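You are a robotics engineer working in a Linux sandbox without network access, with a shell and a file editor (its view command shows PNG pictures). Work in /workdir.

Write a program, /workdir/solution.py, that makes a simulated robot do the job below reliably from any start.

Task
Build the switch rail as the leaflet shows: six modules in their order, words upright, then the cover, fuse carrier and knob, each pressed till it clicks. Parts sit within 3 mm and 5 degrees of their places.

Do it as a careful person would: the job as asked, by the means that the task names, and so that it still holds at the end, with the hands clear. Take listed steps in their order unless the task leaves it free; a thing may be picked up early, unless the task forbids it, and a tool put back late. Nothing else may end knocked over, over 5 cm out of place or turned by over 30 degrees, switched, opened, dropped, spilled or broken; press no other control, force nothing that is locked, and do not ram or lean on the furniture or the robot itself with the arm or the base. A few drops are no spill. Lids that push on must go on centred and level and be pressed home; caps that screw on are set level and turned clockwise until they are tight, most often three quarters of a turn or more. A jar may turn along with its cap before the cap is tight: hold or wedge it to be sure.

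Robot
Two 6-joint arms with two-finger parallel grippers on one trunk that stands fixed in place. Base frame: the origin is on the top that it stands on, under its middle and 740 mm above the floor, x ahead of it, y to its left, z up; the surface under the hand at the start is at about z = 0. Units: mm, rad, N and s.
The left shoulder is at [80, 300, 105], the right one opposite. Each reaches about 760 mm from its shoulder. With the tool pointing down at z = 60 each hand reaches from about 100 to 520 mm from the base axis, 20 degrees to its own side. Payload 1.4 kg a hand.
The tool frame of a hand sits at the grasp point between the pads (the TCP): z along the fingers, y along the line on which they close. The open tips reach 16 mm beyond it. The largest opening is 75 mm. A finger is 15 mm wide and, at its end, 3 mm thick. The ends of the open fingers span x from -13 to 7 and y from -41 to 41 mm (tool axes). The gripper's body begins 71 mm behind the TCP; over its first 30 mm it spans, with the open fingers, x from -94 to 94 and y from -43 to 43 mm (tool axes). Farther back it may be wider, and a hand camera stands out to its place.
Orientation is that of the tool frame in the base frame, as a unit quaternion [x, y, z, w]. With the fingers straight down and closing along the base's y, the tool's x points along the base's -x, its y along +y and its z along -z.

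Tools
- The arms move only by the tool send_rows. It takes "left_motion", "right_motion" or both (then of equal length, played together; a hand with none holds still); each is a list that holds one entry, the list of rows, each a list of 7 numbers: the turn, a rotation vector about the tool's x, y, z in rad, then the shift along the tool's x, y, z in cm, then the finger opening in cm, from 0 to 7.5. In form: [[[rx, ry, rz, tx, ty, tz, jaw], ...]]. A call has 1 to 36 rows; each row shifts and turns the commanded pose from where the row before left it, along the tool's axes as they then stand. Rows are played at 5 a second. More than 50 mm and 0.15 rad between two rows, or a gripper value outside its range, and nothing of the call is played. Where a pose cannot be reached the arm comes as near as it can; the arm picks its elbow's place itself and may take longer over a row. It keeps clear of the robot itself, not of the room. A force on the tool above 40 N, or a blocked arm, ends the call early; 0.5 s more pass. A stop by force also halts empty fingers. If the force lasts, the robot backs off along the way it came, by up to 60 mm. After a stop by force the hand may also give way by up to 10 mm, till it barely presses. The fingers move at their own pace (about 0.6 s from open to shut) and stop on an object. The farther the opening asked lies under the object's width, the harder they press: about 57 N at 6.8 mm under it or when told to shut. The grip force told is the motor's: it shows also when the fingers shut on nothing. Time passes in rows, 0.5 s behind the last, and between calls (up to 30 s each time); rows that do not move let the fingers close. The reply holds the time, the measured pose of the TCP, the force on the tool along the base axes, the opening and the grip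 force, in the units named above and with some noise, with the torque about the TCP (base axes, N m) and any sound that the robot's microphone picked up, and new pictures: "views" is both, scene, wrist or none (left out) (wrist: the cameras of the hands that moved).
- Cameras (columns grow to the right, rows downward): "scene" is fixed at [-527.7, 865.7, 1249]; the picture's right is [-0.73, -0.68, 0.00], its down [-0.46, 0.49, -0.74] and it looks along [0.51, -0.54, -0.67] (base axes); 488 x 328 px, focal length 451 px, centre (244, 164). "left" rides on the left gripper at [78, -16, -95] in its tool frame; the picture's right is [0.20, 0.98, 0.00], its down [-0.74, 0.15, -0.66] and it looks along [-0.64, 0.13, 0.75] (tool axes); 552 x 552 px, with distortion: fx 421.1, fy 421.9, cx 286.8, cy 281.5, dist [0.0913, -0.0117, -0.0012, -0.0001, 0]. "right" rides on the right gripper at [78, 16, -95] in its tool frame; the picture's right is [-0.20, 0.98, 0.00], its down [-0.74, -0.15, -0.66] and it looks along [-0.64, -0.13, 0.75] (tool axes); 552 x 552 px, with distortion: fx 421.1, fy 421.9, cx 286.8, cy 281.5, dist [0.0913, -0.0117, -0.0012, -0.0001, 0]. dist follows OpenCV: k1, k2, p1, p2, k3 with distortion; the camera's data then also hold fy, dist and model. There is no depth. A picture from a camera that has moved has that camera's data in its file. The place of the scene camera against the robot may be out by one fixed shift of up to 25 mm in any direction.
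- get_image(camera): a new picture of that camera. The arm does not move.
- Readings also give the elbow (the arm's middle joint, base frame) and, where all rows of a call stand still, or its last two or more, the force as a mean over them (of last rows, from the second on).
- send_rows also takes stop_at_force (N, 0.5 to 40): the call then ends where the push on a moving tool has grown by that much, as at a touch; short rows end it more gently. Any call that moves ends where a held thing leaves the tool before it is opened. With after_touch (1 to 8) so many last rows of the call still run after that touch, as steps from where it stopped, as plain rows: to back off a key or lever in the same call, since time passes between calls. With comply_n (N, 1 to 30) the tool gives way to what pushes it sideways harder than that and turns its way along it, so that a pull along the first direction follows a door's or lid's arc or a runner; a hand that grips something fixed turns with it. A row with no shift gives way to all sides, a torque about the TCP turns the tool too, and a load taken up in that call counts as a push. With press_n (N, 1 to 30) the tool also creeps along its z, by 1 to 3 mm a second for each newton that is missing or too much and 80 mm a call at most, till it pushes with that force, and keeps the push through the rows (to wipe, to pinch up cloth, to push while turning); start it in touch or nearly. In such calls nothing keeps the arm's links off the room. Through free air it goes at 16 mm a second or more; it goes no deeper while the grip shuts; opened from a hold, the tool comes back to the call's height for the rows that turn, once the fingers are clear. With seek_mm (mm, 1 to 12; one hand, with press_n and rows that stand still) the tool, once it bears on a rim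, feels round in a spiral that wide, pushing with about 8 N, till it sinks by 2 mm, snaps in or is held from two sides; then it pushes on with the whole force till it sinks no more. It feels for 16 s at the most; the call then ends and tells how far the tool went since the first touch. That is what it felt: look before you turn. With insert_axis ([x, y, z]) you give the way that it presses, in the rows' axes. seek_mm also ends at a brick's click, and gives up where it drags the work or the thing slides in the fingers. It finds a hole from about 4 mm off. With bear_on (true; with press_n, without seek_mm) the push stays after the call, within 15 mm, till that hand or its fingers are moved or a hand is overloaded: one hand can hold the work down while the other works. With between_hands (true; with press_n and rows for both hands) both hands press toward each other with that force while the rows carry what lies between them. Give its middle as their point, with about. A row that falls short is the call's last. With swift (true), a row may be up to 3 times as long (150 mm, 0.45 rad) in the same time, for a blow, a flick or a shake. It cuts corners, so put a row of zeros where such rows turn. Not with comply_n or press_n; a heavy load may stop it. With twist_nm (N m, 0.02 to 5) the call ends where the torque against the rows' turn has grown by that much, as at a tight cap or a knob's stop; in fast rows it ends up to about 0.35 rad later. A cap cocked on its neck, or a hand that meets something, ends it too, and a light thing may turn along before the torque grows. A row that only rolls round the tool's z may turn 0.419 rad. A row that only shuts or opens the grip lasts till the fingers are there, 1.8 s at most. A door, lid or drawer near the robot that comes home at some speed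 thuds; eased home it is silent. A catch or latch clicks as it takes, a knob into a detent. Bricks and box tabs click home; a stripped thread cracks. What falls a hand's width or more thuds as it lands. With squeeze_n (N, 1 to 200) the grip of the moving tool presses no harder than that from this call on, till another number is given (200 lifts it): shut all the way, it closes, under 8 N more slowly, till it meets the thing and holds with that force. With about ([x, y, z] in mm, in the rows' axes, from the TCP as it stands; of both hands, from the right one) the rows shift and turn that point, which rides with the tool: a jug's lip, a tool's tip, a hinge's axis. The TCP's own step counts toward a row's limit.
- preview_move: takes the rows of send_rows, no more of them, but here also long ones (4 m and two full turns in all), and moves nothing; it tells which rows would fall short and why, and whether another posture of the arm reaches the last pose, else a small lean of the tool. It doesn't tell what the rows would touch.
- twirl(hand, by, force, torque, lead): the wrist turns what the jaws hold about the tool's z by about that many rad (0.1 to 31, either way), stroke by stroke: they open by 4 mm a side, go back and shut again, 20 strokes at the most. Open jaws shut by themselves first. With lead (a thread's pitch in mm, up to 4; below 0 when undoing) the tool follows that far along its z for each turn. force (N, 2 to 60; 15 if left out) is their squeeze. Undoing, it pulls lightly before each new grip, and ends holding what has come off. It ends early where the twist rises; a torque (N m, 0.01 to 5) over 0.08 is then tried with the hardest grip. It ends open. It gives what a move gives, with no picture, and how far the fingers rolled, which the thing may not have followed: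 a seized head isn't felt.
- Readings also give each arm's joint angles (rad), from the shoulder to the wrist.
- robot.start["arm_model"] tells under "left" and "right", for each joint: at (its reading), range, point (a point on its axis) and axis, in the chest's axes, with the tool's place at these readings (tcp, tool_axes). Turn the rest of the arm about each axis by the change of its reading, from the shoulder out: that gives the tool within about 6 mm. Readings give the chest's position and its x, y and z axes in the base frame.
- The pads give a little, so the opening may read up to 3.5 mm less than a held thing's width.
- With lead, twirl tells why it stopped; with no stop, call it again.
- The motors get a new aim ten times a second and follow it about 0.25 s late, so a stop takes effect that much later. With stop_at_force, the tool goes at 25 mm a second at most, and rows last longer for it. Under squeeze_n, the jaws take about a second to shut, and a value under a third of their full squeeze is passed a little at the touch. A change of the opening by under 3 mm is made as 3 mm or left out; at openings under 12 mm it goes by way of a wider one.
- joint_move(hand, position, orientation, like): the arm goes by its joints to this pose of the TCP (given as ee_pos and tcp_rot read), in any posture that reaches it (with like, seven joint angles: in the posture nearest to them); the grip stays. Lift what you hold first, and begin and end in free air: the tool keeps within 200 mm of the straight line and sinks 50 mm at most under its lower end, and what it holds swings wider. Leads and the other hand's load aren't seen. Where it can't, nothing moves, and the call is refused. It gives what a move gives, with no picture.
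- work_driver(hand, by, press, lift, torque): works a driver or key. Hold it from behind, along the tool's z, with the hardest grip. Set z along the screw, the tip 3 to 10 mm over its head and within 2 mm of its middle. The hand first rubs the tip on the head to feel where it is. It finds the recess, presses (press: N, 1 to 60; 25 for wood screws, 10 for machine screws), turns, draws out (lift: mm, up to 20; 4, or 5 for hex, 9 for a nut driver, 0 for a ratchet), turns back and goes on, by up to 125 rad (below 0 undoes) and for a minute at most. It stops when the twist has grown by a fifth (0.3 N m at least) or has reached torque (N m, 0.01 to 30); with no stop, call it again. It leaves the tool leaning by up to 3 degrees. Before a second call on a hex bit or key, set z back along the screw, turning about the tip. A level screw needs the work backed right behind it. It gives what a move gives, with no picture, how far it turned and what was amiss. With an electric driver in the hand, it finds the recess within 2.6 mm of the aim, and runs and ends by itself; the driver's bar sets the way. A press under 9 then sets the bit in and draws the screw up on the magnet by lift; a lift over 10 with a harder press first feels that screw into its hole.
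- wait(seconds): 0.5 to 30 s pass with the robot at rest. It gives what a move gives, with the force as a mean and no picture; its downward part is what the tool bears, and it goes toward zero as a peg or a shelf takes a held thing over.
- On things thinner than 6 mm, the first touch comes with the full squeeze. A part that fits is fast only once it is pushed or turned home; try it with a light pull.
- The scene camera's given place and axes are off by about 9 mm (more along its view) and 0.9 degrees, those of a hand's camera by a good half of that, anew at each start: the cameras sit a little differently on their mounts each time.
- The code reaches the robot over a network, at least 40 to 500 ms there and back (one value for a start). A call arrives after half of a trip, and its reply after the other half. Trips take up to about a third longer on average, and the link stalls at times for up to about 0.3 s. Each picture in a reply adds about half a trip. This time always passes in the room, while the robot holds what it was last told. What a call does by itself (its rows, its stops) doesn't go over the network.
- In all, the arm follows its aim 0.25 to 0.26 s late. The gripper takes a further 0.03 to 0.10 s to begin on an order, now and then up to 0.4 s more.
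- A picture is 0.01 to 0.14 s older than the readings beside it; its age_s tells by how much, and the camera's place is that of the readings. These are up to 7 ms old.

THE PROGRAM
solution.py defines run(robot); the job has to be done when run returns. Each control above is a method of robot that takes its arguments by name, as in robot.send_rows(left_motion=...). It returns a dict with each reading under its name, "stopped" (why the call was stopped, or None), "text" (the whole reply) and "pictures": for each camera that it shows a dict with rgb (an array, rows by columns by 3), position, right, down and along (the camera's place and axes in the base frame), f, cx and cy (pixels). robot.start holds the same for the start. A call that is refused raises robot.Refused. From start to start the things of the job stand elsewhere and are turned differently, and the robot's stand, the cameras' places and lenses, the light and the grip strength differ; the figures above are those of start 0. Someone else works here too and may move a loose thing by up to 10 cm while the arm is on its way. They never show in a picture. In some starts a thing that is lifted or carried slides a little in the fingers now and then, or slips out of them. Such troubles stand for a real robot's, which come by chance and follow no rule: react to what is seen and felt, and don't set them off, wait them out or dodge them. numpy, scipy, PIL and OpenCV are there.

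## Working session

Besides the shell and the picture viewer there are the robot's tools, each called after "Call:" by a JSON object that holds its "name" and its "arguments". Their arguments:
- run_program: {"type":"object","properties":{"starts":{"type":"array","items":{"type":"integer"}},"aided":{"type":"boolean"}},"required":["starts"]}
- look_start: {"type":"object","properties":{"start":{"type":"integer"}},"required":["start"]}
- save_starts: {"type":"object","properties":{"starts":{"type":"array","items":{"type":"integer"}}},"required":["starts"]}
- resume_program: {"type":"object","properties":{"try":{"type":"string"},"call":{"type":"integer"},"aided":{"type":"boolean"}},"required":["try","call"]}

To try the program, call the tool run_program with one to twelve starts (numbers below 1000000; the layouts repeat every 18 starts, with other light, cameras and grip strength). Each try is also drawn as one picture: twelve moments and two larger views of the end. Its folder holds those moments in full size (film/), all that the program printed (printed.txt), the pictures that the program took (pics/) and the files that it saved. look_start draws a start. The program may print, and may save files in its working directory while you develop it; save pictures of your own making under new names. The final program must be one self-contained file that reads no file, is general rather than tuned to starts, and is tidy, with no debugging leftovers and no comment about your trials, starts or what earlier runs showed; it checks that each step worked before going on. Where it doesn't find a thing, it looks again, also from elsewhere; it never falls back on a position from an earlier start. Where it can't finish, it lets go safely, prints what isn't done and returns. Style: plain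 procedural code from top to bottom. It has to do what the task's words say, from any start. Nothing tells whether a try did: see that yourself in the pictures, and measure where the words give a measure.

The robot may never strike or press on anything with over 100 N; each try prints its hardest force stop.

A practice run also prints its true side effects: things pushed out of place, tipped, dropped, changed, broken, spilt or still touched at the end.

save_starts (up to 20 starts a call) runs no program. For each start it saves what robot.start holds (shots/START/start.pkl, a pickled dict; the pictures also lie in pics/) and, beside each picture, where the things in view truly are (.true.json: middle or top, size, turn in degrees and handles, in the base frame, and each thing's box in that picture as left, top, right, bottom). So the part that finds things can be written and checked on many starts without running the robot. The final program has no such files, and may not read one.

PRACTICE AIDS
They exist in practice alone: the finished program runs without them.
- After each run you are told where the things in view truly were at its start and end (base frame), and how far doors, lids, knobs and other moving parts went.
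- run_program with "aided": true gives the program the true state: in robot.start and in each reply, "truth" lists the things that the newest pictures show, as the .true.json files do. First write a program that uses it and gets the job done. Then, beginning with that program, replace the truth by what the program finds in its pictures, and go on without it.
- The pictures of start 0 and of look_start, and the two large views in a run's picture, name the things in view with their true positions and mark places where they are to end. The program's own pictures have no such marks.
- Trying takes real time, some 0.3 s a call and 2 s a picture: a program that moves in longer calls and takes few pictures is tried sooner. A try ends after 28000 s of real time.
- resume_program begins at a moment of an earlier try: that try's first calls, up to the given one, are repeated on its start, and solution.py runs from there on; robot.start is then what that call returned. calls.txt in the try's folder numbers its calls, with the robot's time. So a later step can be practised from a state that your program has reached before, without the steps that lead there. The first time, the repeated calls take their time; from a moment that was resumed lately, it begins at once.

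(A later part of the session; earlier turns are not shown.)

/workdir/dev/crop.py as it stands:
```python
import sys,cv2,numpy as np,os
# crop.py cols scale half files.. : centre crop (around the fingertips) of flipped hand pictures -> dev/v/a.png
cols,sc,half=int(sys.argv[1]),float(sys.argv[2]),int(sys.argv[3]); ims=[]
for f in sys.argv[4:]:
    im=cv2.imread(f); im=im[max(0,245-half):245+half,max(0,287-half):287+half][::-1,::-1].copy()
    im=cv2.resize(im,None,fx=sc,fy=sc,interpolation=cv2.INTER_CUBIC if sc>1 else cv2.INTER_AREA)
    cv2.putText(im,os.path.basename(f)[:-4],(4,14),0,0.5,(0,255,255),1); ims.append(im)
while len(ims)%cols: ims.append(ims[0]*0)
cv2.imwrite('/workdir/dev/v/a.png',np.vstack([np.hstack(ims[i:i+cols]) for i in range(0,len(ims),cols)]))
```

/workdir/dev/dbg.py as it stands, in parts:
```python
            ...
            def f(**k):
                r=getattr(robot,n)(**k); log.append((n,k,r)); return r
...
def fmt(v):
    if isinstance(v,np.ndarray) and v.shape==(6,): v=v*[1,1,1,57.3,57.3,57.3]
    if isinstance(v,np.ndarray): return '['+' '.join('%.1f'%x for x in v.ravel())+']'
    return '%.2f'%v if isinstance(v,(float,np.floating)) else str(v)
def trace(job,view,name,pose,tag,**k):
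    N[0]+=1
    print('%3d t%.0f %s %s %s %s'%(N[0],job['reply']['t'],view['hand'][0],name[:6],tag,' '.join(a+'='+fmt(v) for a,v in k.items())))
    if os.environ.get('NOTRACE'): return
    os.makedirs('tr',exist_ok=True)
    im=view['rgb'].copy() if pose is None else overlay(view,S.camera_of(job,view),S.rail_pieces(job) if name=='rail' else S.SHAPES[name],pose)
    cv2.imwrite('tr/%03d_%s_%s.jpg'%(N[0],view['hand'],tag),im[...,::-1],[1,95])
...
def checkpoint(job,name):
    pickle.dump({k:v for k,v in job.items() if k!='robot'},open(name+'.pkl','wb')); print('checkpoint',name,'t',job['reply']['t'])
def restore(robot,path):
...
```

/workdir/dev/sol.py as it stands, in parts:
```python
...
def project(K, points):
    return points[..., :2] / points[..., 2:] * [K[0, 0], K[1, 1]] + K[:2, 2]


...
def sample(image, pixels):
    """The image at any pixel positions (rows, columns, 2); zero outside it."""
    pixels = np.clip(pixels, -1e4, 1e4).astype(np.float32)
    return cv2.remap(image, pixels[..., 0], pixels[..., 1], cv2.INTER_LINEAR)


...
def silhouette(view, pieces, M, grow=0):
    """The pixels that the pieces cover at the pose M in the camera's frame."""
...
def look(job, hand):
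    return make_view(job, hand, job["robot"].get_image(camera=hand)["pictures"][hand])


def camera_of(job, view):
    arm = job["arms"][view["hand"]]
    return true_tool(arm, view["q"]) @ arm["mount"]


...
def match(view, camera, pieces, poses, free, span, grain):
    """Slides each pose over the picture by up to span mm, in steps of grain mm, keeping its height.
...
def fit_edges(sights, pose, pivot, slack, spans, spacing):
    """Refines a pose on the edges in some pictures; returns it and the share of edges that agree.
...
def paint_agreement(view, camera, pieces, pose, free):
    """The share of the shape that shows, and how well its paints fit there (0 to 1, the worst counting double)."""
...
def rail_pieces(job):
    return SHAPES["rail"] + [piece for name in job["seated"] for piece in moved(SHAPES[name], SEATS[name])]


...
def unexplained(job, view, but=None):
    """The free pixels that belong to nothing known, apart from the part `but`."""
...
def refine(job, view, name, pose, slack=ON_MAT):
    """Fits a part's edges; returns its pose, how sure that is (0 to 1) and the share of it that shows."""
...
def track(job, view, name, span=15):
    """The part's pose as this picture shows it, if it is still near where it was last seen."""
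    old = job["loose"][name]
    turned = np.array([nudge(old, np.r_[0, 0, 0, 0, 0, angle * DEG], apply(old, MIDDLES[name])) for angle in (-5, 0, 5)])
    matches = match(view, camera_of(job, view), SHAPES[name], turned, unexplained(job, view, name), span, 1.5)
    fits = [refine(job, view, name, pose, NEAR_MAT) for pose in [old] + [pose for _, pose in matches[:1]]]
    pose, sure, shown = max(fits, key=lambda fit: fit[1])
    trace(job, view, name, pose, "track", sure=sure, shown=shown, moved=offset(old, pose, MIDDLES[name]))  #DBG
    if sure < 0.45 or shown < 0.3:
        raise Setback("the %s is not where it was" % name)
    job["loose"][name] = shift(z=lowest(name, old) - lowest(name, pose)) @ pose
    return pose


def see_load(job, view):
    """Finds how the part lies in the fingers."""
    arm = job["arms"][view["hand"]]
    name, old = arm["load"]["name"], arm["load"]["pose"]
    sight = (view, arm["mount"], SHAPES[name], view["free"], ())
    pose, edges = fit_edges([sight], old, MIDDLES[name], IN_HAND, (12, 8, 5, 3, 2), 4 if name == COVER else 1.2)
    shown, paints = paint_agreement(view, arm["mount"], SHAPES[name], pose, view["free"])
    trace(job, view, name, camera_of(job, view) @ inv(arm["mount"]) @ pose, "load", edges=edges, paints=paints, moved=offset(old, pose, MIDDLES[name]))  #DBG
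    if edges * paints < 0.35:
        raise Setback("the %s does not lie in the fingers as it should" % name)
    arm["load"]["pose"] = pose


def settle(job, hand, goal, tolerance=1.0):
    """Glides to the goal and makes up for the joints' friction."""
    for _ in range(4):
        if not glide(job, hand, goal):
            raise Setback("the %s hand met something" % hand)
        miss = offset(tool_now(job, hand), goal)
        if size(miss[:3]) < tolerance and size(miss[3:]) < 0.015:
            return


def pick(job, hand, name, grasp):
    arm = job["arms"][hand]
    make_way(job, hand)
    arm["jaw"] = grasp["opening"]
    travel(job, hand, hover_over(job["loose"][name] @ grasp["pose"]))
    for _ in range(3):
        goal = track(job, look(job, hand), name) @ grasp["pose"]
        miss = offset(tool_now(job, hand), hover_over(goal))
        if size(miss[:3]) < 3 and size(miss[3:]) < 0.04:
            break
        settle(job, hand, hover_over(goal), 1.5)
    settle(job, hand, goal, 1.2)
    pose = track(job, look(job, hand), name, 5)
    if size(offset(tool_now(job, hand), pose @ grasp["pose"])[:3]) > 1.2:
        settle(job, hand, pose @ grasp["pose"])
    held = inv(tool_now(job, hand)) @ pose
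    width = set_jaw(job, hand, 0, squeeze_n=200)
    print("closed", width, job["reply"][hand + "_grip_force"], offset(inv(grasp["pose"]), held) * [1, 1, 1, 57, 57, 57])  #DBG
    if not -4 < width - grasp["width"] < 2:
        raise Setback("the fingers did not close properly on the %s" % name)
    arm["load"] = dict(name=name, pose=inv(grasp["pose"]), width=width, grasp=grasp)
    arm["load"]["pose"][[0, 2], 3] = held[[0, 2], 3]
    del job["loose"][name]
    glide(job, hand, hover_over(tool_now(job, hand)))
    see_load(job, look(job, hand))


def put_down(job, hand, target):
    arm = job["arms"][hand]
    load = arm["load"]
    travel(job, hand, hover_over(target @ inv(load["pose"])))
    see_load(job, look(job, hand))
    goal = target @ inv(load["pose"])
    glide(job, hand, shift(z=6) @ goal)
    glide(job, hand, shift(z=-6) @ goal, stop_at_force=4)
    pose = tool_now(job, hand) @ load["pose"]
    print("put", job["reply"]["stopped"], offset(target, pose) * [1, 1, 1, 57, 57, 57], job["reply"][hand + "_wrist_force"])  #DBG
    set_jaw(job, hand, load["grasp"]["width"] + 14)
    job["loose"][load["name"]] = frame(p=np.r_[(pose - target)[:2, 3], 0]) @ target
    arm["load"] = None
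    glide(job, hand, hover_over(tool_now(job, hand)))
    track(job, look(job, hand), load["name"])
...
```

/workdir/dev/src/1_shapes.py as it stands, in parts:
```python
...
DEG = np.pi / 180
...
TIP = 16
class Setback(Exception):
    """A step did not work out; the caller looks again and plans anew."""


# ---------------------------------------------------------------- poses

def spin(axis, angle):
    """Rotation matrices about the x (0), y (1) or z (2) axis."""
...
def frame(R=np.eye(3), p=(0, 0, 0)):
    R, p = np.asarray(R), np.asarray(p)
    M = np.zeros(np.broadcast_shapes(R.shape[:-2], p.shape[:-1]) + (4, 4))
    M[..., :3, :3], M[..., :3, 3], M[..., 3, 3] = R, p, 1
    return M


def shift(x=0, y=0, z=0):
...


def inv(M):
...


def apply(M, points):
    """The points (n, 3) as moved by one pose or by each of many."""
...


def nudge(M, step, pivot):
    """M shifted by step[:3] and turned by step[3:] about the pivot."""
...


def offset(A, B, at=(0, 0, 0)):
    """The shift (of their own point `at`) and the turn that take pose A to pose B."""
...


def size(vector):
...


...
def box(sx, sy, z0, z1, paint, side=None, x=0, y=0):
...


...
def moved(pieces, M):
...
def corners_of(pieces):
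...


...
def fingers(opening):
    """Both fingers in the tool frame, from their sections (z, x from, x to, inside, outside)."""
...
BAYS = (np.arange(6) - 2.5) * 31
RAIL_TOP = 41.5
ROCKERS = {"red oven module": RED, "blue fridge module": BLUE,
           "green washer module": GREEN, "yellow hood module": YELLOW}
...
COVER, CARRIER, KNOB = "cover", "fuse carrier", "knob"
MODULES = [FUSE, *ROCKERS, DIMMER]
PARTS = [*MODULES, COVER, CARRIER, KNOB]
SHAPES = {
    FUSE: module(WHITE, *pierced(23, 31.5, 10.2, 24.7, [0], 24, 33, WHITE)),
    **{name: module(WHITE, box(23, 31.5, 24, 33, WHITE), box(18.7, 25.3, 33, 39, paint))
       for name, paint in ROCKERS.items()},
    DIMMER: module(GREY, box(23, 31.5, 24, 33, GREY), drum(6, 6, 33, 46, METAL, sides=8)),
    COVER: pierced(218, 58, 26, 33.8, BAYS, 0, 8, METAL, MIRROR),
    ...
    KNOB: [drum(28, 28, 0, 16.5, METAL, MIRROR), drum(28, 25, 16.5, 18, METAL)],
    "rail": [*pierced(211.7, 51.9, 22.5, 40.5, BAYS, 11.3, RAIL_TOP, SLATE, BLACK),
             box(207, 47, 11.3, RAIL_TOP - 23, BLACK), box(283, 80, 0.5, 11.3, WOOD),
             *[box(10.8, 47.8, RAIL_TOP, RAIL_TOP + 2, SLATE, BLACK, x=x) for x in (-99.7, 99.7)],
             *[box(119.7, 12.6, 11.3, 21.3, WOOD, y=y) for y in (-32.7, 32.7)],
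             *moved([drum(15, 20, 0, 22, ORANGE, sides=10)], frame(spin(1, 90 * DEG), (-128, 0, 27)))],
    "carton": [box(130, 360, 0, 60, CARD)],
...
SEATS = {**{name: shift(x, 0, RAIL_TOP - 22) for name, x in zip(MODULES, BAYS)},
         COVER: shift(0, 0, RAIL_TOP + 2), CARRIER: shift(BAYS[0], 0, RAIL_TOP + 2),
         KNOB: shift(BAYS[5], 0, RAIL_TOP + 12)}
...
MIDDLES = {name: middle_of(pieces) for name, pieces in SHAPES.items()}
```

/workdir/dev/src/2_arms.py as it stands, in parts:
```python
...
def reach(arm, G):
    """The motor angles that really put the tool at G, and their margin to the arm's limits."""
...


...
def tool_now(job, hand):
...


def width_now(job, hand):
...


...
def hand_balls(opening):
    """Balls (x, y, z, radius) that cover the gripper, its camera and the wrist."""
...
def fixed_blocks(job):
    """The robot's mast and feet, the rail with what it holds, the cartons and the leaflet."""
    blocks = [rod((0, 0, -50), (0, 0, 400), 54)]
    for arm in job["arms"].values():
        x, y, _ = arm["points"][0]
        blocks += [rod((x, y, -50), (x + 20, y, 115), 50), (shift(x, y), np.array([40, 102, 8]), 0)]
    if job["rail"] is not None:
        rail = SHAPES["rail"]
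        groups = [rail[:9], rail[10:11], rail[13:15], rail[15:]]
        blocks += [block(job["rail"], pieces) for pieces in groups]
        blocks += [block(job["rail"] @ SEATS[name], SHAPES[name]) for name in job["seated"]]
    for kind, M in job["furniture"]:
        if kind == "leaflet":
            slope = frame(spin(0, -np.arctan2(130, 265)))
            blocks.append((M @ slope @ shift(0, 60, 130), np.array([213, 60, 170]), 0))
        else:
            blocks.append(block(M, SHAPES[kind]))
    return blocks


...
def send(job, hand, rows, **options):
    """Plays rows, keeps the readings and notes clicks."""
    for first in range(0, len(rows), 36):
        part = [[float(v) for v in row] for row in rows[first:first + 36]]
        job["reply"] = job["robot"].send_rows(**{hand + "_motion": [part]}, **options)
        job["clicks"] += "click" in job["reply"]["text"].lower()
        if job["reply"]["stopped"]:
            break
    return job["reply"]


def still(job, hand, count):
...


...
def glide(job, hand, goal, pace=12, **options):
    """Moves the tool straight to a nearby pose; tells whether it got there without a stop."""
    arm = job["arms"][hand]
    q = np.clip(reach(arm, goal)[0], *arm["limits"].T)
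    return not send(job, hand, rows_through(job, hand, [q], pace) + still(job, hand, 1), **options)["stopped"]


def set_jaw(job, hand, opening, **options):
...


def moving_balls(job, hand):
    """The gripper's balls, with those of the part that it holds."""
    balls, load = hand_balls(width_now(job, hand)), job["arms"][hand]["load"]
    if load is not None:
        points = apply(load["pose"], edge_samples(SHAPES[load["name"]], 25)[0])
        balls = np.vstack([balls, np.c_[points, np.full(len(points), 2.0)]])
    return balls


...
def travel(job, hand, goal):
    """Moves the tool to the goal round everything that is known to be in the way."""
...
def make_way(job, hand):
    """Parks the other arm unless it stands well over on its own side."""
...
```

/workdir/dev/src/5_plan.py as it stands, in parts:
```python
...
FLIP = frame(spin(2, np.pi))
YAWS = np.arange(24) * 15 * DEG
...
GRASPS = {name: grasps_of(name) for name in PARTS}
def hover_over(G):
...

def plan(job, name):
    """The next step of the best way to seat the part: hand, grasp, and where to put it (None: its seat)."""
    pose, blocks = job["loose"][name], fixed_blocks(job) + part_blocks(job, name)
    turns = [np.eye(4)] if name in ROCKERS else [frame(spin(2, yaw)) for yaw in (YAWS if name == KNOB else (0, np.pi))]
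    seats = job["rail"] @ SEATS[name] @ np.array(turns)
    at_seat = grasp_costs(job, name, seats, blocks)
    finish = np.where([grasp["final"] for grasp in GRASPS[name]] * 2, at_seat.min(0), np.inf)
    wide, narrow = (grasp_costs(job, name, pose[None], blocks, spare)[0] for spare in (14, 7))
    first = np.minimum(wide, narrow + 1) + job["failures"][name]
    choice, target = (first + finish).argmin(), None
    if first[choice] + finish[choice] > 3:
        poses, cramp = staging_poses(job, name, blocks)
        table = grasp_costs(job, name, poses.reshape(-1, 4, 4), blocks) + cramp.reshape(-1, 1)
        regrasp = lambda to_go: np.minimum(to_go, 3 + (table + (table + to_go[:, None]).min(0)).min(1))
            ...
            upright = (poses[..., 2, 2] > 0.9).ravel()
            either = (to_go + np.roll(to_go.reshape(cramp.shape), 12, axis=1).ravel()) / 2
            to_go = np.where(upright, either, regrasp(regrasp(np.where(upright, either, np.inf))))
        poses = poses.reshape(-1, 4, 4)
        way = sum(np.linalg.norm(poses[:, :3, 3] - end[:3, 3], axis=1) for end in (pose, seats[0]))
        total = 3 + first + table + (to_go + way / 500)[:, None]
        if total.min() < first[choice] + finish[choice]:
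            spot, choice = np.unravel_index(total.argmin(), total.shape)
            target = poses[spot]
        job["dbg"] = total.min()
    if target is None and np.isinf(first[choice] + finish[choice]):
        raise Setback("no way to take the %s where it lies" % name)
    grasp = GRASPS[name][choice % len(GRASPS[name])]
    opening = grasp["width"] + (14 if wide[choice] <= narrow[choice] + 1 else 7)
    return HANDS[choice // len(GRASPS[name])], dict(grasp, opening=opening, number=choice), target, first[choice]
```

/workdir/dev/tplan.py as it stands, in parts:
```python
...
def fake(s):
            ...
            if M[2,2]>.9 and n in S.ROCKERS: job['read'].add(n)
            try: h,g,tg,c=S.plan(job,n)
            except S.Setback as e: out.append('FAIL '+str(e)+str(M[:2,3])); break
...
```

```bash
cd /workdir/dev
python3 - <<'EOF'
p='src/1_shapes.py'; s=open(p).read()
s=s.replace("RAIL_TOP = 41.5","RAIL_TOP = 42").replace("BAYS, 11.3, RAIL_TOP","BAYS, 12, RAIL_TOP").replace("box(207, 47, 11.3, RAIL_TOP - 23, BLACK), box(283, 80, 0.5, 11.3, WOOD)","box(207, 47, 12, RAIL_TOP - 23, BLACK), box(283, 80, 0.5, 12, WOOD)").replace("12.6, 11.3, 21.3","12.6, 12, 22").replace("(-128, 0, 27)","(-128, 0, 27.5)")
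open(p,'w').write(s)
p='src/2_arms.py'; s=open(p).read()
s=s.replace("""job["clicks"] += "click" in job["reply"]["text"].lower()""","""job["clicks"] += any(word in job["reply"].get("heard", "") for word in ("snap", "click"))
        if job["reply"].get("heard") or job["reply"]["stopped"]: print("    t%.0f" % job["reply"]["t"], job["reply"].get("heard"), (job["reply"]["stopped"] or "")[:110], job["reply"][hand + "_wrist_force"])  #DBG""")
s=s.replace("""    balls, load = hand_balls(width_now(job, hand)), job["arms"][hand]["load"]
""","""    arm = job["arms"][hand]
    balls, load = hand_balls(max(width_now(job, hand), arm["jaw"])), arm["load"]
""")
open(p,'w').write(s)
p='src/5_plan.py'; s=open(p).read()
s=s.replace("""    turns = [np.eye(4)] if name in ROCKERS else [frame(spin(2, yaw)) for yaw in (YAWS if name == KNOB else (0, np.pi))]
    seats = job["rail"] @ SEATS[name] @ np.array(turns)
""","""    seats = job["rail"] @ seats_of(name)
""")
s=s.replace("def plan(job, name):",'''def seats_of(name):
    """The poses in the rail's frame at which the part is right."""
    return SEATS[name] @ frame(spin(2, [0] if name in ROCKERS else YAWS if name == KNOB else [0, np.pi]))


def plan(job, name):''')
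s=s.replace("""target = poses[spot]
        job["dbg"] = total.min()""","""target = poses[spot]
        job["dbg"] = total.min()  #DBG""")
s=s.replace("""dict(grasp, opening=opening, number=choice), target, first[choice]""","""dict(grasp, opening=opening, number=choice), target""")
s=s.replace("""    grasp = GRASPS[name][choice % len(GRASPS[name])]
""","""    grasp = GRASPS[name][choice % len(GRASPS[name])]
    job["dbg1"] = first[choice]  #DBG
""")
open(p,'w').write(s)
p='tplan.py'; s=open(p).read()
s=s.replace("try: h,g,tg,c=S.plan(job,n)","try: h,g,tg=S.plan(job,n); c=job['dbg1']")
open(p,'w').write(s)
EOF
cat > src/6_handling.py <<'EOF'
# ---------------------------------------------------------------- picking and putting down

NEAR_MAT = np.array([30, 30, 2.5, 0.012, 0.012, 1])
IN_HAND = np.array([3, 0.5, 3, 0.02, 0.06, 0.03])


def lowest(name, pose):
    return apply(pose, corners_of(SHAPES[name]))[:, 2].min()


def read_word(job, view, name, pose):
    """Tells which end of the rocker bears the word: 1 if the pose has it right, -1 if reversed, 0 if unclear."""
    M = inv(camera_of(job, view)) @ pose
    eye = inv(M)[:3, 3] - [0, 0, 39]
    xs, ys = np.meshgrid(np.arange(-7.5, 7.6, 0.25), np.arange(-11, 11.1, 0.25))
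    pixels = project(view["K"], apply(M, np.dstack([xs, ys, np.full(xs.shape, 39)])))
    if eye[2] / size(eye) ** 2 < 0.5 / 230 or sample(view["free"].astype(np.float32), pixels).min() < 0.9:
        return 0
    face = sample(view["tones"], pixels)[..., 0]
    ink = abs(face - cv2.GaussianBlur(face, (0, 0), 5))
    below, above = (ink[(abs(xs) > 3) & (abs(xs) < 6.5) & (abs(ys - y) < 3)].mean() for y in (-6, 6))
    print("    word", name, "%.2f %.2f" % (below, above), "slant %.2f" % (eye[2] / size(eye)))  #DBG
    return int(below > 1.8 * above) - int(above > 1.8 * below)


def track(job, view, name, span=15):
    """The part's pose as this picture shows it, if it is still near where it was last seen."""
    old = job["loose"][name]
    turned = np.array([nudge(old, np.r_[0, 0, 0, 0, 0, angle * DEG], apply(old, MIDDLES[name])) for angle in (-5, 0, 5)])
    matches = match(view, camera_of(job, view), SHAPES[name], turned, unexplained(job, view, name), span, 1.5)
    fits = [refine(job, view, name, pose, NEAR_MAT) for pose in [old] + [pose for _, pose in matches[:1]]]
    pose, sure, shown = max(fits, key=lambda fit: fit[1])
    trace(job, view, name, pose, "track", sure=sure, shown=shown, moved=offset(old, pose, MIDDLES[name]))  #DBG
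    if sure < 0.45 or shown < 0.3:
        raise Lost("the %s is not where it was" % name)
    job["loose"][name] = shift(z=lowest(name, old) - lowest(name, pose)) @ pose
    way = read_word(job, view, name, pose) if name in ROCKERS else 0
    if way:
        job["read"].add(name)
    if way < 0:
        job["loose"][name] = job["loose"][name] @ FLIP
        raise Setback("the %s is the other way round" % name)
    return pose


def see_load(job, view, slack=IN_HAND):
    """Finds how the part lies in the fingers."""
    arm = job["arms"][view["hand"]]
    name, old = arm["load"]["name"], arm["load"]["pose"]
    sight = (view, arm["mount"], SHAPES[name], view["free"], ())
    pose, edges = fit_edges([sight], old, MIDDLES[name], slack, (12, 8, 5, 3, 2), 4 if name == COVER else 1.2)
    shown, paints = paint_agreement(view, arm["mount"], SHAPES[name], pose, view["free"])
    trace(job, view, name, camera_of(job, view) @ inv(arm["mount"]) @ pose, "load", edges=edges, paints=paints, moved=offset(old, pose, MIDDLES[name]), w=view["opening"])  #DBG
    if edges * paints < 0.3 or abs(view["opening"] - arm["load"]["width"]) > 3:
        raise Lost("the %s does not lie in the fingers as it should" % name)
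    return pose


def settle(job, hand, goal, tolerance=1.0):
    """Glides to the goal and makes up for the joints' friction."""
    for _ in range(4):
        if not glide(job, hand, goal, stop_at_force=15):
            raise Setback("the %s hand met something" % hand)
        miss = offset(tool_now(job, hand), goal)
        if size(miss[:3]) < tolerance and size(miss[3:]) < 0.015:
            return


def pick(job, hand, name, grasp):
    """Steers the open fingers round the part by sight, shuts them and lifts it a little."""
    arm = job["arms"][hand]
    make_way(job, hand)
    arm["jaw"] = grasp["opening"]
    travel(job, hand, hover_over(job["loose"][name] @ grasp["pose"]))
    for _ in range(3):
        goal = track(job, look(job, hand), name) @ grasp["pose"]
        miss = offset(tool_now(job, hand), hover_over(goal))
        if size(miss[:3]) < 3.5 and size(miss[3:]) < 0.04:
            break
        glide(job, hand, hover_over(goal))
    settle(job, hand, goal, 1.5)
    pose = track(job, look(job, hand), name, 5)
    if size(offset(tool_now(job, hand), pose @ grasp["pose"])[:3]) > 1.3:
        settle(job, hand, pose @ grasp["pose"], 1.2)
    held = inv(tool_now(job, hand)) @ pose
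    width = set_jaw(job, hand, 0)
    print("    closed", width, job["reply"][hand + "_grip_force"], offset(inv(grasp["pose"]), held) * [1, 1, 1, 57, 57, 57])  #DBG
    if not -4 < width - grasp["width"] < 2:
        raise Setback("the fingers did not close properly on the %s" % name)
    arm["load"] = dict(name=name, pose=inv(grasp["pose"]), width=width, grasp=grasp)
    arm["load"]["pose"][[0, 2], 3] = held[[0, 2], 3]
    del job["loose"][name]
    glide(job, hand, hover_over(tool_now(job, hand)))
    arm["load"]["pose"] = see_load(job, look(job, hand))


def put_down(job, hand, target):
    """Sets the held part on the mat at the target pose, lets go and looks at it."""
    arm = job["arms"][hand]
    load = arm["load"]
    travel(job, hand, hover_over(target @ inv(load["pose"])))
    load["pose"] = see_load(job, look(job, hand))
    goal = target @ inv(load["pose"])
    glide(job, hand, shift(z=7) @ goal)
    glide(job, hand, shift(z=-6) @ goal, stop_at_force=4)
    pose = tool_now(job, hand) @ load["pose"]
    print("    put", offset(target, pose) * [1, 1, 1, 57, 57, 57], job["reply"][hand + "_wrist_force"])  #DBG
    set_jaw(job, hand, load["grasp"]["width"] + 14)
    job["loose"][load["name"]] = frame(p=np.r_[(pose - target)[:2, 3], 0]) @ target
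    arm["load"] = None
    glide(job, hand, hover_over(tool_now(job, hand)))
    track(job, look(job, hand), load["name"])
EOF
cat > src/7_fitting.py <<'EOF'
# ---------------------------------------------------------------- pressing parts home

DEPTHS = {**{name: 22 for name in MODULES}, COVER: 9, CARRIER: 9, KNOB: 12}


def see_seat(job, view, name, part, rail):
    """The rail's pose as a close picture shows it round the part, which is at the pose `part`."""
    camera = camera_of(job, view)
    free = view["free"] & ~silhouette(view, SHAPES[name], inv(camera) @ part, 7)
    mouth = SEATS[name][:3, 3] + [0, 0, DEPTHS[name]]
    pose, agreement = fit_edges([(view, camera, rail_pieces(job), free, ())], rail, mouth,
                                np.r_[4, 4, 4, [0.02] * 3], (16, 12, 8, 5, 3, 2), 2)
    trace(job, view, "rail", pose, "rail", ag=agreement, moved=offset(job["rail"], pose, mouth), part=offset(SEATS[name], inv(pose) @ part))  #DBG
    if agreement < 0.5:
        raise Setback("the seat of the %s does not show clearly" % name)
    return pose


def insert(job, hand, name):
    """Steers the held part into its seat by sight and presses it till it clicks."""
    arm, rail, depth = job["arms"][hand], job["rail"], DEPTHS[name]
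    load, seats = arm["load"], seats_of(name)
    seat = seats[reach(arm, shift(z=35) @ rail @ seats @ inv(load["pose"]))[1].argmax()]
    above = lambda height: rail @ shift(z=height) @ seat @ inv(load["pose"])
    height = lambda: (inv(rail @ seat) @ tool_now(job, hand) @ load["pose"])[2, 3]
    travel(job, hand, above(35))
    clicks = job["clicks"]
    for _ in range(3):
        for _ in range(4):
            view = look(job, hand)
            see_load(job, view, IN_HAND / 5)
            rail = see_seat(job, view, name, tool_now(job, hand) @ load["pose"], rail)
            ready = above(18 if name == COVER else depth + 3)
            miss = offset(tool_now(job, hand), ready, apply(load["pose"], [0, 0, 0]))
            if size(miss[:2]) < 0.7 and abs(miss[2]) < 2 and size(miss[3:]) < 0.012:
                break
            settle(job, hand, ready, 0.7)
        glide(job, hand, above(0), pace=3, stop_at_force=6)
        print("    lowered", offset(seat, inv(rail) @ tool_now(job, hand) @ load["pose"]) * [1, 1, 1, 57, 57, 57])  #DBG
        if height() > depth - 3:
            send(job, hand, still(job, hand, 10), press_n=12, seek_mm=3)
            print("    sought", offset(seat, inv(rail) @ tool_now(job, hand) @ load["pose"]) * [1, 1, 1, 57, 57, 57])  #DBG
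        if height() < depth - 2:
            break
        glide(job, hand, ready)
    else:
        raise Setback("the %s does not go into its seat" % name)
    for force in (20, 30):
        send(job, hand, still(job, hand, 12), press_n=force)
        print("    pressed", force, offset(seat, inv(rail) @ tool_now(job, hand) @ load["pose"]) * [1, 1, 1, 57, 57, 57], job["reply"][hand + "_wrist_force"], job["reply"].get(hand + "_mean force"))  #DBG
        if job["clicks"] > clicks:
            break
    set_jaw(job, hand, load["grasp"]["width"] + 12)
    arm["load"] = None
    glide(job, hand, shift(z=30) @ tool_now(job, hand))
    view = look(job, hand)
    rail = see_seat(job, view, name, rail @ seat, rail)
    pose, edges = fit_edges([(view, camera_of(job, view), SHAPES[name], view["free"], moved(rail_pieces(job), rail))], rail @ seat, MIDDLES[name], np.r_[0.5, 0.5, 4, [0.004] * 3], (12, 8, 5, 3, 2), 1.2)
    trace(job, view, name, pose, "seat", edges=edges, off=offset(seat, inv(rail) @ pose))  #DBG
    job["seated"].append(name)


def fit_part(job, name):
    for _ in range(8):
        try:
            hand, grasp, target = plan(job, name)
            print("PLAN", name, hand, grasp["width"], grasp["opening"], "tilt %.0f" % (np.arccos(-(job["loose"][name] @ grasp["pose"])[2, 2]) / DEG), job["loose"][name][:2, 3], "->", "seat" if target is None else (target[:2, 3], target[2, 2].round()), "c%.1f" % job["dbg1"])  #DBG
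            pick(job, hand, name, grasp)
            if target is None:
                insert(job, hand, name)
                return
            put_down(job, hand, target)
        except Setback as why:
            print("SETBACK", why)
            if "other way" not in str(why):
                raise
EOF
python3 - <<'EOF'
p='src/1_shapes.py'; s=open(p).read()
s=s.replace('''looks again and plans anew."""
''','''looks again and plans anew."""


class Lost(Setback):
    """A part is not where it was thought to be."""
''')
open(p,'w').write(s)
EOF
./build.sh; cd ..; cat > solution.py <<'EOF'
import sys; sys.path.insert(0,'/workdir/dev')
from dbg import *
from tplan import fake
def run(robot):
    job=restore(robot,'007_start7/survey'); f=fake(7); job['furniture']=f['furniture']
    job['loose']['red oven module']=f['loose']['red oven module']
    for n in S.PARTS:
        S.fit_part(job,n); checkpoint(job,n.split()[0]+str(S.PARTS.index(n)))
EOF
```

```text
(no output)
```

Call:
{"name": "resume_program", "arguments": {"try": "007_start7", "call": 50}}

```text
start 7: the program crashed; ended at 235 s after 49 calls; force stops 1, the hardest at 40 N; side effects: rail oven is still touched; picture: runs/013_start7/film.png
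truly, at the start (base frame, mm): white fuse module middle [390.0, -131.0, 17.0], turned 137.0 degrees; red oven module middle [145.0, -224.0, 14.0], turned 35.0 degrees; blue fridge module middle [235.0, 140.0, 14.0], turned -35.0 degrees; green washer module middle [140.0, -139.0, 14.0], turned 161.0 degrees; yellow hood module middle [401.0, 331.0, 14.0], turned -131.0 degrees; grey dimmer module middle [365.0, 52.0, 14.0], turned -39.0 degrees; switch rail cover middle [370.0, -268.0, 4.0], turned 173.0 degrees; black fuse carrier middle [350.0, -378.0, 10.0], turned -21.0 degrees; dimmer knob middle [436.0, 67.0, 9.0], turned -21.0 degrees; rail housing carton middle [515.0, 460.0, 30.0], turned -92.0 degrees; rail module carton middle [515.0, -540.0, 30.0], turned -88.0 degrees; switch rail leaflet middle [624.0, -40.0, 133.0], turned -90.0 degrees
truly, at the end (base frame, mm): white fuse module middle [300.0, 40.0, 51.0], turned -90.0 degrees; red oven module middle [154.0, -216.0, 45.0], turned 36.0 degrees; blue fridge module middle [235.0, 140.0, 14.0], turned -35.0 degrees; green washer module middle [140.0, -139.0, 14.0], turned 161.0 degrees; yellow hood module middle [401.0, 331.0, 14.0], turned -131.0 degrees; grey dimmer module middle [365.0, 52.0, 14.0], turned -39.0 degrees; switch rail cover middle [370.0, -268.0, 4.0], turned 173.0 degrees; black fuse carrier middle [350.0, -378.0, 10.0], turned -21.0 degrees; dimmer knob middle [436.0, 67.0, 9.0], turned -21.0 degrees; rail module carton middle [515.0, -540.0, 30.0], turned -88.0 degrees
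5 0.9 26.6 0.2 0.4 0.1]
 11 t173 r white  load edges=0.82 paints=0.93 moved=[0.5 0.1 -0.2 -0.0 1.1 0.1] w=31.20
 12 t173 r rail rail ag=0.97 moved=[0.0 -1.9 -1.1 0.3 0.4 -0.2] part=[0.6 -0.0 24.9 -0.1 0.0 0.1]
    t175 None stopped in row 3 (right hand): the force on the tool changed by as much as was asked; the commanded pose now l [-1.6, -1.4, -0.4]
    lowered [ 0.47 -0.71 22.48 -0.14  0.01  0.09]
    sought [ 0.92  0.02 19.88  0.56 -1.21  0.25]
    pressed 20 [ 1.22  0.24 18.6   0.97 -0.81  0.25] [2.1, 3.3, 20.6] [0.91, 2.69, 19.13]
    pressed 30 [-0.81 -0.65 12.99  1.07 -0.09  0.58] [1.0, 4.5, 29.8] [0.11, 3.99, 28.2]
    t201 None stopped in row 1 (right hand): the force on the tool passed its limit at 40 N (the readings are from after the [0.3, 1.5, -0.2]
 13 t202 r rail rail ag=0.83 moved=[0.1 -1.6 -1.4 0.0 0.2 -0.1] part=[0.2 -0.1 0.3 -0.2 0.2 -0.1]
 14 t202 r white  seat edges=0.33 off=[-0.8 1.2 3.8 -0.0 -0.1 0.0]
checkpoint white0 t 202.4
PLAN red oven module left 46 60 tilt 30 [ 160.82 -212.92] -> (array([165.  , -11.33]), np.float64(0.0)) c2.7
 15 t217 l red ov track sure=0.62 shown=1.00 moved=[0.9 -4.5 3.0 -0.3 -0.6 1.6]
 16 t219 l red ov track sure=0.65 shown=1.00 moved=[-1.1 0.5 2.7 -0.4 0.6 -0.4]
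 17 t225 l red ov track sure=0.50 shown=1.00 moved=[-1.3 -1.0 3.9 -0.5 -0.5 1.0]
    closed 45.0 58.9 [-2.04  2.38  4.27 -1.58 -0.07 -0.34]
 18 t234 l red ov load edges=0.66 paints=0.84 moved=[2.3 0.5 1.9 -1.3 0.1 0.1] w=45.00
SETBACK no clear way for the left hand
Traceback (most recent call last):
  File "solution.py", line 8, in run
    S.fit_part(job,n); checkpoint(job,n.split()[0]+str(S.PARTS.index(n)))
    ~~~~~~~~~~^^^^^^^
  File "/workdir/dev/sol.py", line 1387, in fit_part
    put_down(job, hand, target)
    ~~~~~~~~^^^^^^^^^^^^^^^^^^^
  File "/workdir/dev/sol.py", line 1304, in put_down
    travel(job, hand, hover_over(target @ inv(load["pose"])))
    ~~~~~~^^^^^^^^^^^^^^^^^^^^^^^^^^^^^^^^^^^^^^^^^^^^^^^^^^^
  File "/workdir/dev/sol.py", line 496, in travel
    rows = rows_through(job, hand, route(job, hand, goal), 40)
                                   ~~~~~^^^^^^^^^^^^^^^^^
  File "/workdir/dev/sol.py", line 490, in route
    raise Setback("no clear way for the %s hand" % hand)
sol.Setback: no clear way for the left hand
```

```bash
cd /workdir; head -22 runs/013_start7/printed.txt | cut -c1-200; ls runs/013_start7/tr; python3 dev/crop.py 3 1.5 140 runs/013_start7/tr/0{04,07,11,12,14,17}*
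```

```text
PLAN white fuse module right 31.5 45.5 tilt 1 [ 392.43 -122.82] -> seat c0.1
  1 t138 r white  track sure=0.85 shown=1.00 moved=[-1.0 -6.2 -1.9 -1.3 -1.0 -0.7]
  2 t140 r white  track sure=0.85 shown=1.00 moved=[0.9 -1.4 -2.0 -0.5 -0.1 -0.3]
  3 t145 r white  track sure=0.76 shown=0.98 moved=[-0.2 -0.3 -3.7 -0.4 0.1 -0.4]
    closed 31.2 59.0 [ 0.78 -0.38  0.37  0.3   0.11  0.19]
  4 t149 r white  load edges=0.92 paints=0.84 moved=[0.2 -0.1 -0.4 0.3 0.1 0.1] w=31.20
  5 t158 r white  load edges=0.67 paints=0.95 moved=[0.0 0.0 -0.1 0.1 -0.2 0.0] w=31.20
  6 t158 r rail rail ag=0.98 moved=[-1.1 -1.1 -1.0 0.2 0.3 0.1] part=[-1.5 1.2 36.8 0.5 -0.3 -0.2]
  7 t161 r white  load edges=0.65 paints=0.93 moved=[0.2 0.0 -0.2 0.1 0.2 0.1] w=31.20
  8 t161 r rail rail ag=0.98 moved=[-0.0 -2.0 -0.9 0.3 0.3 -0.2] part=[-0.2 -1.2 24.8 0.0 -0.4 0.1]
  9 t167 r white  load edges=0.64 paints=0.93 moved=[0.1 0.0 -0.5 0.1 -0.6 0.1] w=31.20
 10 t167 r rail rail ag=0.97 moved=[-0.1 -1.7 -1.0 0.2 0.3 -0.1] part=[-0.5 0.9 26.6 0.2 0.4 0.1]
 11 t173 r white  load edges=0.82 paints=0.93 moved=[0.5 0.1 -0.2 -0.0 1.1 0.1] w=31.20
 12 t173 r rail rail ag=0.97 moved=[0.0 -1.9 -1.1 0.3 0.4 -0.2] part=[0.6 -0.0 24.9 -0.1 0.0 0.1]
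    t175 None stopped in row 3 (right hand): the force on the tool changed by as much as was asked; the commanded pose now l [-1.6, -1.4, -0.4]
    lowered [ 0.47 -0.71 22.48 -0.14  0.01  0.09]
    sought [ 0.92  0.02 19.88  0.56 -1.21  0.25]
    pressed 20 [ 1.22  0.24 18.6   0.97 -0.81  0.25] [2.1, 3.3, 20.6] [0.91, 2.69, 19.13]
    pressed 30 [-0.81 -0.65 12.99  1.07 -0.09  0.58] [1.0, 4.5, 29.8] [0.11, 3.99, 28.2]
    t201 None stopped in row 1 (right hand): the force on the tool passed its limit at 40 N (the readings are from after the [0.3, 1.5, -0.2]
 13 t202 r rail rail ag=0.83 moved=[0.1 -1.6 -1.4 0.0 0.2 -0.1] part=[0.2 -0.1 0.3 -0.2 0.2 -0.1]
 14 t202 r white  seat edges=0.33 off=[-0.8 1.2 3.8 -0.0 -0.1 0.0]
001_right_track.jpg
002_right_track.jpg
003_right_track.jpg
004_right_load.jpg
005_right_load.jpg
006_right_rail.jpg
007_right_load.jpg
008_right_rail.jpg
009_right_load.jpg
010_right_rail.jpg
011_right_load.jpg
012_right_rail.jpg
013_right_rail.jpg
014_right_seat.jpg
015_left_track.jpg
016_left_track.jpg
017_left_track.jpg
018_left_load.jpg
```

View /workdir/dev/v/a.png

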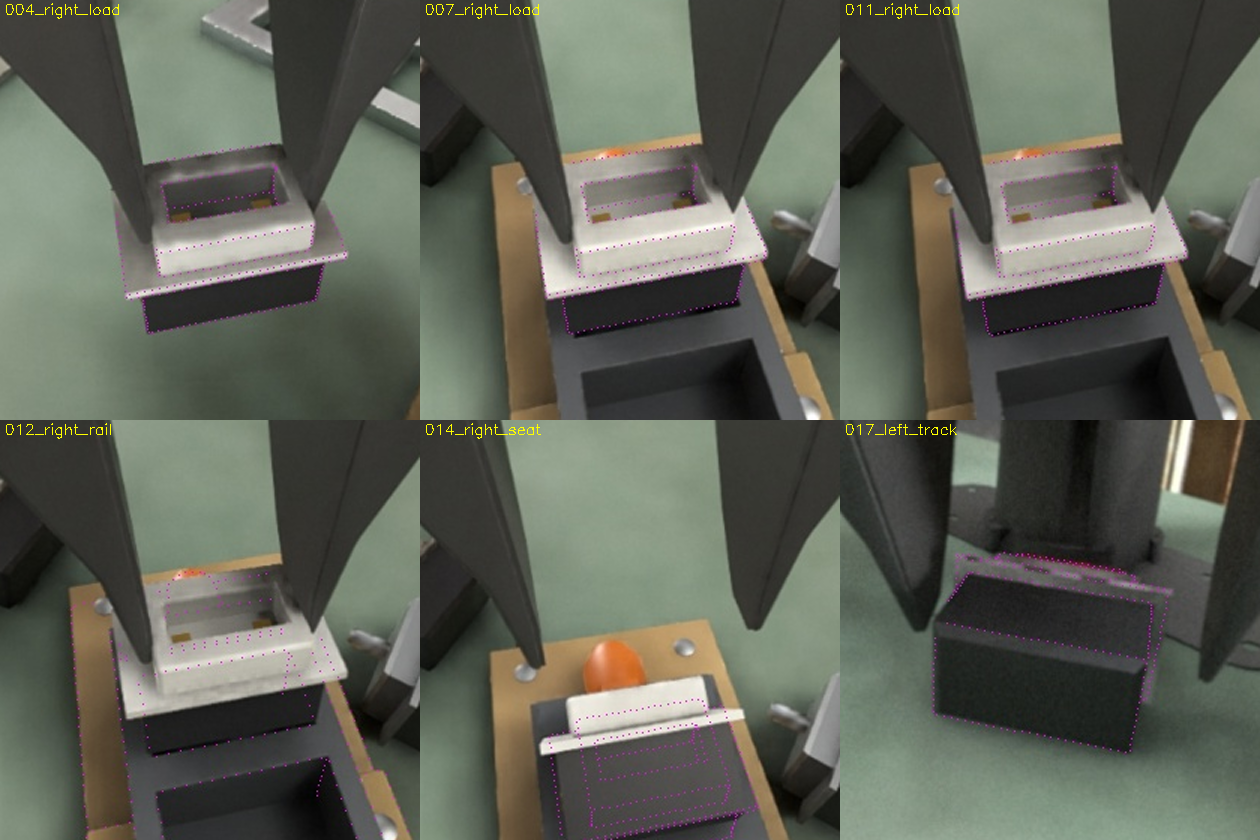

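```bash
cd /workdir
cat > solution.py <<'EOF'
import sys; sys.path.insert(0,'/workdir/dev')
from dbg import *
from tplan import fake
def run(robot):
    job=restore(robot,'007_start7/survey'); f=fake(7); job['furniture']=f['furniture']
    n=S.FUSE; h,g,tg=S.plan(job,n); g=dict(g,pose=S.shift(z=-1.2)@g['pose']); S.pick(job,h,n,g); arm=job['arms'][h]; load=arm['load']
    seats=S.seats_of(n); rail=job['rail']
    seat = seats[S.reach(arm, S.shift(z=35) @ rail @ seats @ S.inv(load["pose"]))[1].argmax()]
    above = lambda z,x=0,y=0: rail @ S.shift(x,y,z) @ seat @ S.inv(load["pose"])
    rel=lambda: S.offset(seat,S.inv(rail)@S.tool_now(job,h)@load['pose'])
    S.travel(job,h,above(35))
    for i in range(2):
        v=S.look(job,h); rail=S.see_seat(job,v,n,S.tool_now(job,h)@load['pose'],rail); S.settle(job,h,above(25),1)
    job['seen']=rail; job['seat']=seat; checkpoint(job,'a')
    for x,y in ((0,0),(.5,0),(-.5,0),(1,0),(-1,0),(0,.5),(0,-.5),(0,1),(0,-1),(0,0),(1.5,0),(-1.5,0),(0,1.5),(0,-1.5),(0,0),(0,0)):
        S.glide(job,h,above(26,x,y)); S.glide(job,h,above(24.5,x,y)); S.glide(job,h,above(23,x,y)); a=rel()
        S.glide(job,h,above(14,x,y),pace=1,stop_at_force=4); b=rel()
        print((x,y),fmt(a),'->',fmt(b),job['reply'][h+'_wrist_force'])
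        S.glide(job,h,above(26,x,y))
    v=S.look(job,h); S.see_load(job,v,S.IN_HAND/2)
EOF
```

```text
(no output)
```

Call:
{"name": "resume_program", "arguments": {"try": "007_start7", "call": 50}}

```text
start 7: the program ran to its end; ended at 289 s after 100 calls; force stops 0; side effects: rail fused is still touched; picture: runs/014_start7/film.png
truly, at the start (base frame, mm): white fuse module middle [390.0, -131.0, 17.0], turned 137.0 degrees; red oven module middle [145.0, -224.0, 14.0], turned 35.0 degrees; blue fridge module middle [235.0, 140.0, 14.0], turned -35.0 degrees; green washer module middle [140.0, -139.0, 14.0], turned 161.0 degrees; yellow hood module middle [401.0, 331.0, 14.0], turned -131.0 degrees; grey dimmer module middle [365.0, 52.0, 14.0], turned -39.0 degrees; switch rail cover middle [370.0, -268.0, 4.0], turned 173.0 degrees; black fuse carrier middle [350.0, -378.0, 10.0], turned -21.0 degrees; dimmer knob middle [436.0, 67.0, 9.0], turned -21.0 degrees; rail housing carton middle [515.0, 460.0, 30.0], turned -92.0 degrees; rail module carton middle [515.0, -540.0, 30.0], turned -88.0 degrees; switch rail leaflet middle [624.0, -40.0, 133.0], turned -90.0 degrees
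truly, at the end (base frame, mm): white fuse module middle [299.0, 37.0, 62.0], turned -89.0 degrees; red oven module middle [145.0, -224.0, 14.0], turned 35.0 degrees; blue fridge module middle [235.0, 140.0, 14.0], turned -35.0 degrees; green washer module middle [140.0, -139.0, 14.0], turned 161.0 degrees; yellow hood module middle [401.0, 331.0, 14.0], turned -131.0 degrees; grey dimmer module middle [365.0, 52.0, 14.0], turned -39.0 degrees; switch rail cover middle [370.0, -268.0, 4.0], turned 173.0 degrees; black fuse carrier middle [350.0, -378.0, 10.0], turned -21.0 degrees; dimmer knob middle [436.0, 67.0, 9.0], turned -21.0 degrees; rail housing carton middle [515.0, 460.0, 30.0], turned -92.0 degrees; switch rail leaflet middle [624.0, -40.0, 133.0], turned -90.0 degrees
 was asked; the commanded pose now l [-1.5, -2.0, -3.1]
(-1, 0) [-0.5 -0.2 22.5 -0.0 -0.2 0.0] -> [-0.9 1.0 15.3 -0.0 0.1 -0.2] [-1.5, -2.0, -3.1]
    t211 None stopped in row 9 (right hand): the force on the tool changed by as much as was asked; the commanded pose now l [-1.4, -1.7, -1.9]
(0, 0.5) [0.2 0.3 22.7 0.0 -0.2 0.1] -> [-0.7 1.1 15.0 -0.1 0.3 -0.2] [-1.4, -1.7, -1.9]
    t218 None stopped in row 4 (right hand): the force on the tool changed by as much as was asked; the commanded pose now l [1.1, 0.9, 1.8]
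(0, -0.5) [-0.9 -0.3 24.3 0.1 -0.1 -0.1] -> [0.3 -0.9 21.2 0.0 -0.2 -0.1] [1.1, 0.9, 1.8]
    t226 None stopped in row 9 (right hand): the force on the tool changed by as much as was asked; the commanded pose now l [-1.0, -2.8, -1.8]
(0, 1) [0.3 0.8 21.9 -0.3 0.0 0.3] -> [-1.7 0.0 15.0 -0.1 0.3 0.0] [-1.0, -2.8, -1.8]
(0, -1) [-0.5 -1.0 23.1 0.0 0.3 0.1] -> [-1.4 -0.0 16.4 0.6 0.6 -0.2] [0.3, 1.1, -0.5]
    t243 None stopped in row 9 (right hand): the force on the tool changed by as much as was asked; the commanded pose now l [-1.3, -2.4, -2.2]
(0, 0) [-0.1 0.6 22.7 0.1 -0.1 0.1] -> [-1.4 0.1 15.3 0.3 0.2 -0.1] [-1.3, -2.4, -2.2]
    t250 None stopped in row 4 (right hand): the force on the tool changed by as much as was asked; the commanded pose now l [1.0, 1.2, -0.2]
(1.5, 0) [1.6 0.1 23.5 -0.4 -0.1 0.1] -> [1.6 -0.3 21.1 -0.0 0.3 0.3] [1.0, 1.2, -0.2]
(-1.5, 0) [-0.4 -0.5 20.4 -0.2 -0.4 -0.1] -> [-1.9 -0.4 15.3 0.0 0.2 -0.1] [0.4, 1.5, 2.1]
    t265 None stopped in row 6 (right hand): the force on the tool changed by as much as was asked; the commanded pose now l [-2.1, -1.4, -0.9]
(0, 1.5) [0.9 1.0 22.3 -0.3 -0.1 0.1] -> [0.8 0.7 21.2 -0.1 0.0 0.3] [-2.1, -1.4, -0.9]
    t272 None stopped in row 4 (right hand): the force on the tool changed by as much as was asked; the commanded pose now l [0.2, -0.4, -0.3]
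(0, -1.5) [1.0 -1.4 21.8 -0.2 -0.2 -0.2] -> [1.2 -1.5 21.0 0.0 0.0 -0.1] [0.2, -0.4, -0.3]
    t280 None stopped in row 7 (right hand): the force on the tool changed by as much as was asked; the commanded pose now l [-0.6, -1.4, -0.3]
(0, 0) [-0.1 0.2 22.8 -0.2 -0.4 0.1] -> [-1.5 -0.2 17.0 -0.1 -0.2 0.0] [-0.6, -1.4, -0.3]
    t287 None stopped in row 7 (right hand): the force on the tool changed by as much as was asked; the commanded pose now l [-0.6, -0.5, -0.2]
(0, 0) [-0.2 -0.2 24.2 -0.1 0.0 0.0] -> [-0.8 0.5 20.6 -0.0 0.1 0.0] [-0.6, -0.5, -0.2]
  7 t288 r white  load edges=0.76 paints=0.92 moved=[1.2 0.2 -0.5 -0.0 3.4 -0.3] w=31.00
```

```bash
cd /workdir; grep -v "stopped in" runs/014_start7/printed.txt | cut -c1-150 | head -12
```

```text
  1 t138 r white  track sure=0.84 shown=1.00 moved=[-1.0 -6.6 -2.0 -1.4 -0.9 -0.7]
  2 t140 r white  track sure=0.87 shown=1.00 moved=[0.9 -1.2 -2.1 -0.5 -0.2 -0.4]
  3 t145 r white  track sure=0.80 shown=0.98 moved=[-0.2 -0.3 -3.5 -0.4 0.0 -0.3]
    closed 31.0 59.1 [-0.21 -0.37 -0.41 -0.21 -0.06  0.35]
  4 t152 r white  load edges=0.90 paints=0.88 moved=[1.0 -0.2 0.5 0.5 -0.2 0.7] w=31.00
  5 t162 r rail rail ag=0.97 moved=[-1.3 -1.1 -0.6 0.2 0.3 0.1] part=[-1.3 1.8 35.6 0.4 -0.5 -0.3]
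  6 t165 r rail rail ag=0.98 moved=[-0.9 -1.0 -0.7 0.3 0.3 0.0] part=[0.6 -1.1 25.7 0.1 -0.6 -0.2]
checkpoint a t 166.8
(0, 0) [0.9 0.2 23.3 -0.2 -0.1 -0.1] -> [-0.9 0.7 15.0 0.1 0.3 -0.2] [0.3, -1.4, -1.0]
(0.5, 0) [-0.4 -0.3 21.5 0.2 -0.3 0.3] -> [-0.8 0.9 15.5 0.0 -0.2 -0.1] [-1.5, -1.8, -2.8]
(-0.5, 0) [-0.2 -0.3 21.6 -0.2 0.1 0.1] -> [-1.8 -0.2 16.1 0.1 -0.1 0.3] [0.7, 0.5, 1.1]
(1, 0) [0.1 0.4 24.9 0.0 0.2 0.1] -> [1.4 -0.6 21.1 -0.2 -0.1 0.1] [0.6, 0.6, -0.1]
```

```bash
cd /workdir; grep -E " 16[4-8]\.[0-9] s" runs/014_start7/calls.txt; cat > solution.py <<'EOF'
import sys; sys.path.insert(0,'/workdir/dev')
from dbg import *
def run(robot):
    job=restore(robot,'014_start7/a'); h='right'; n=S.FUSE; arm=job['arms'][h]; load=arm['load']; rail=job['seen']; seat=job['seat']
    above = lambda z,x=0,y=0: rail @ S.shift(x,y,z) @ seat @ S.inv(load["pose"])
    rel=lambda: S.offset(seat,S.inv(rail)@S.tool_now(job,h)@load['pose'])
    print('flange top in tool',S.apply(load['pose'],[0,0,24]))
    p=load['pose']
    def pitch():
        nonlocal p
        v=S.look(job,h); p,e=S.fit_edges([(v,arm['mount'],S.SHAPES[n][1:],v['free'],())],p,np.array([0,0,28.]),np.r_[.3,.3,.3,.003,.3,.003],(12,8,5,3,2),1)
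        return fmt(S.offset(load['pose'],p,[0,0,28]))+' %.2f'%e
    print(pitch())
    S.glide(job,h,above(24,2.5,0)); S.glide(job,h,above(22,2.5,0))
    for i in range(12):
        r=S.send(job,h,[[0,0,0,0,0,.1,0]]+S.still(job,h,3)); print(i,fmt(rel()),r.get(h+'_mean force'),pitch())
EOF
```

```text
67 164.6 s send_rows
68 165.0 s get_image
69 166.8 s send_rows
70 168.0 s send_rows
```

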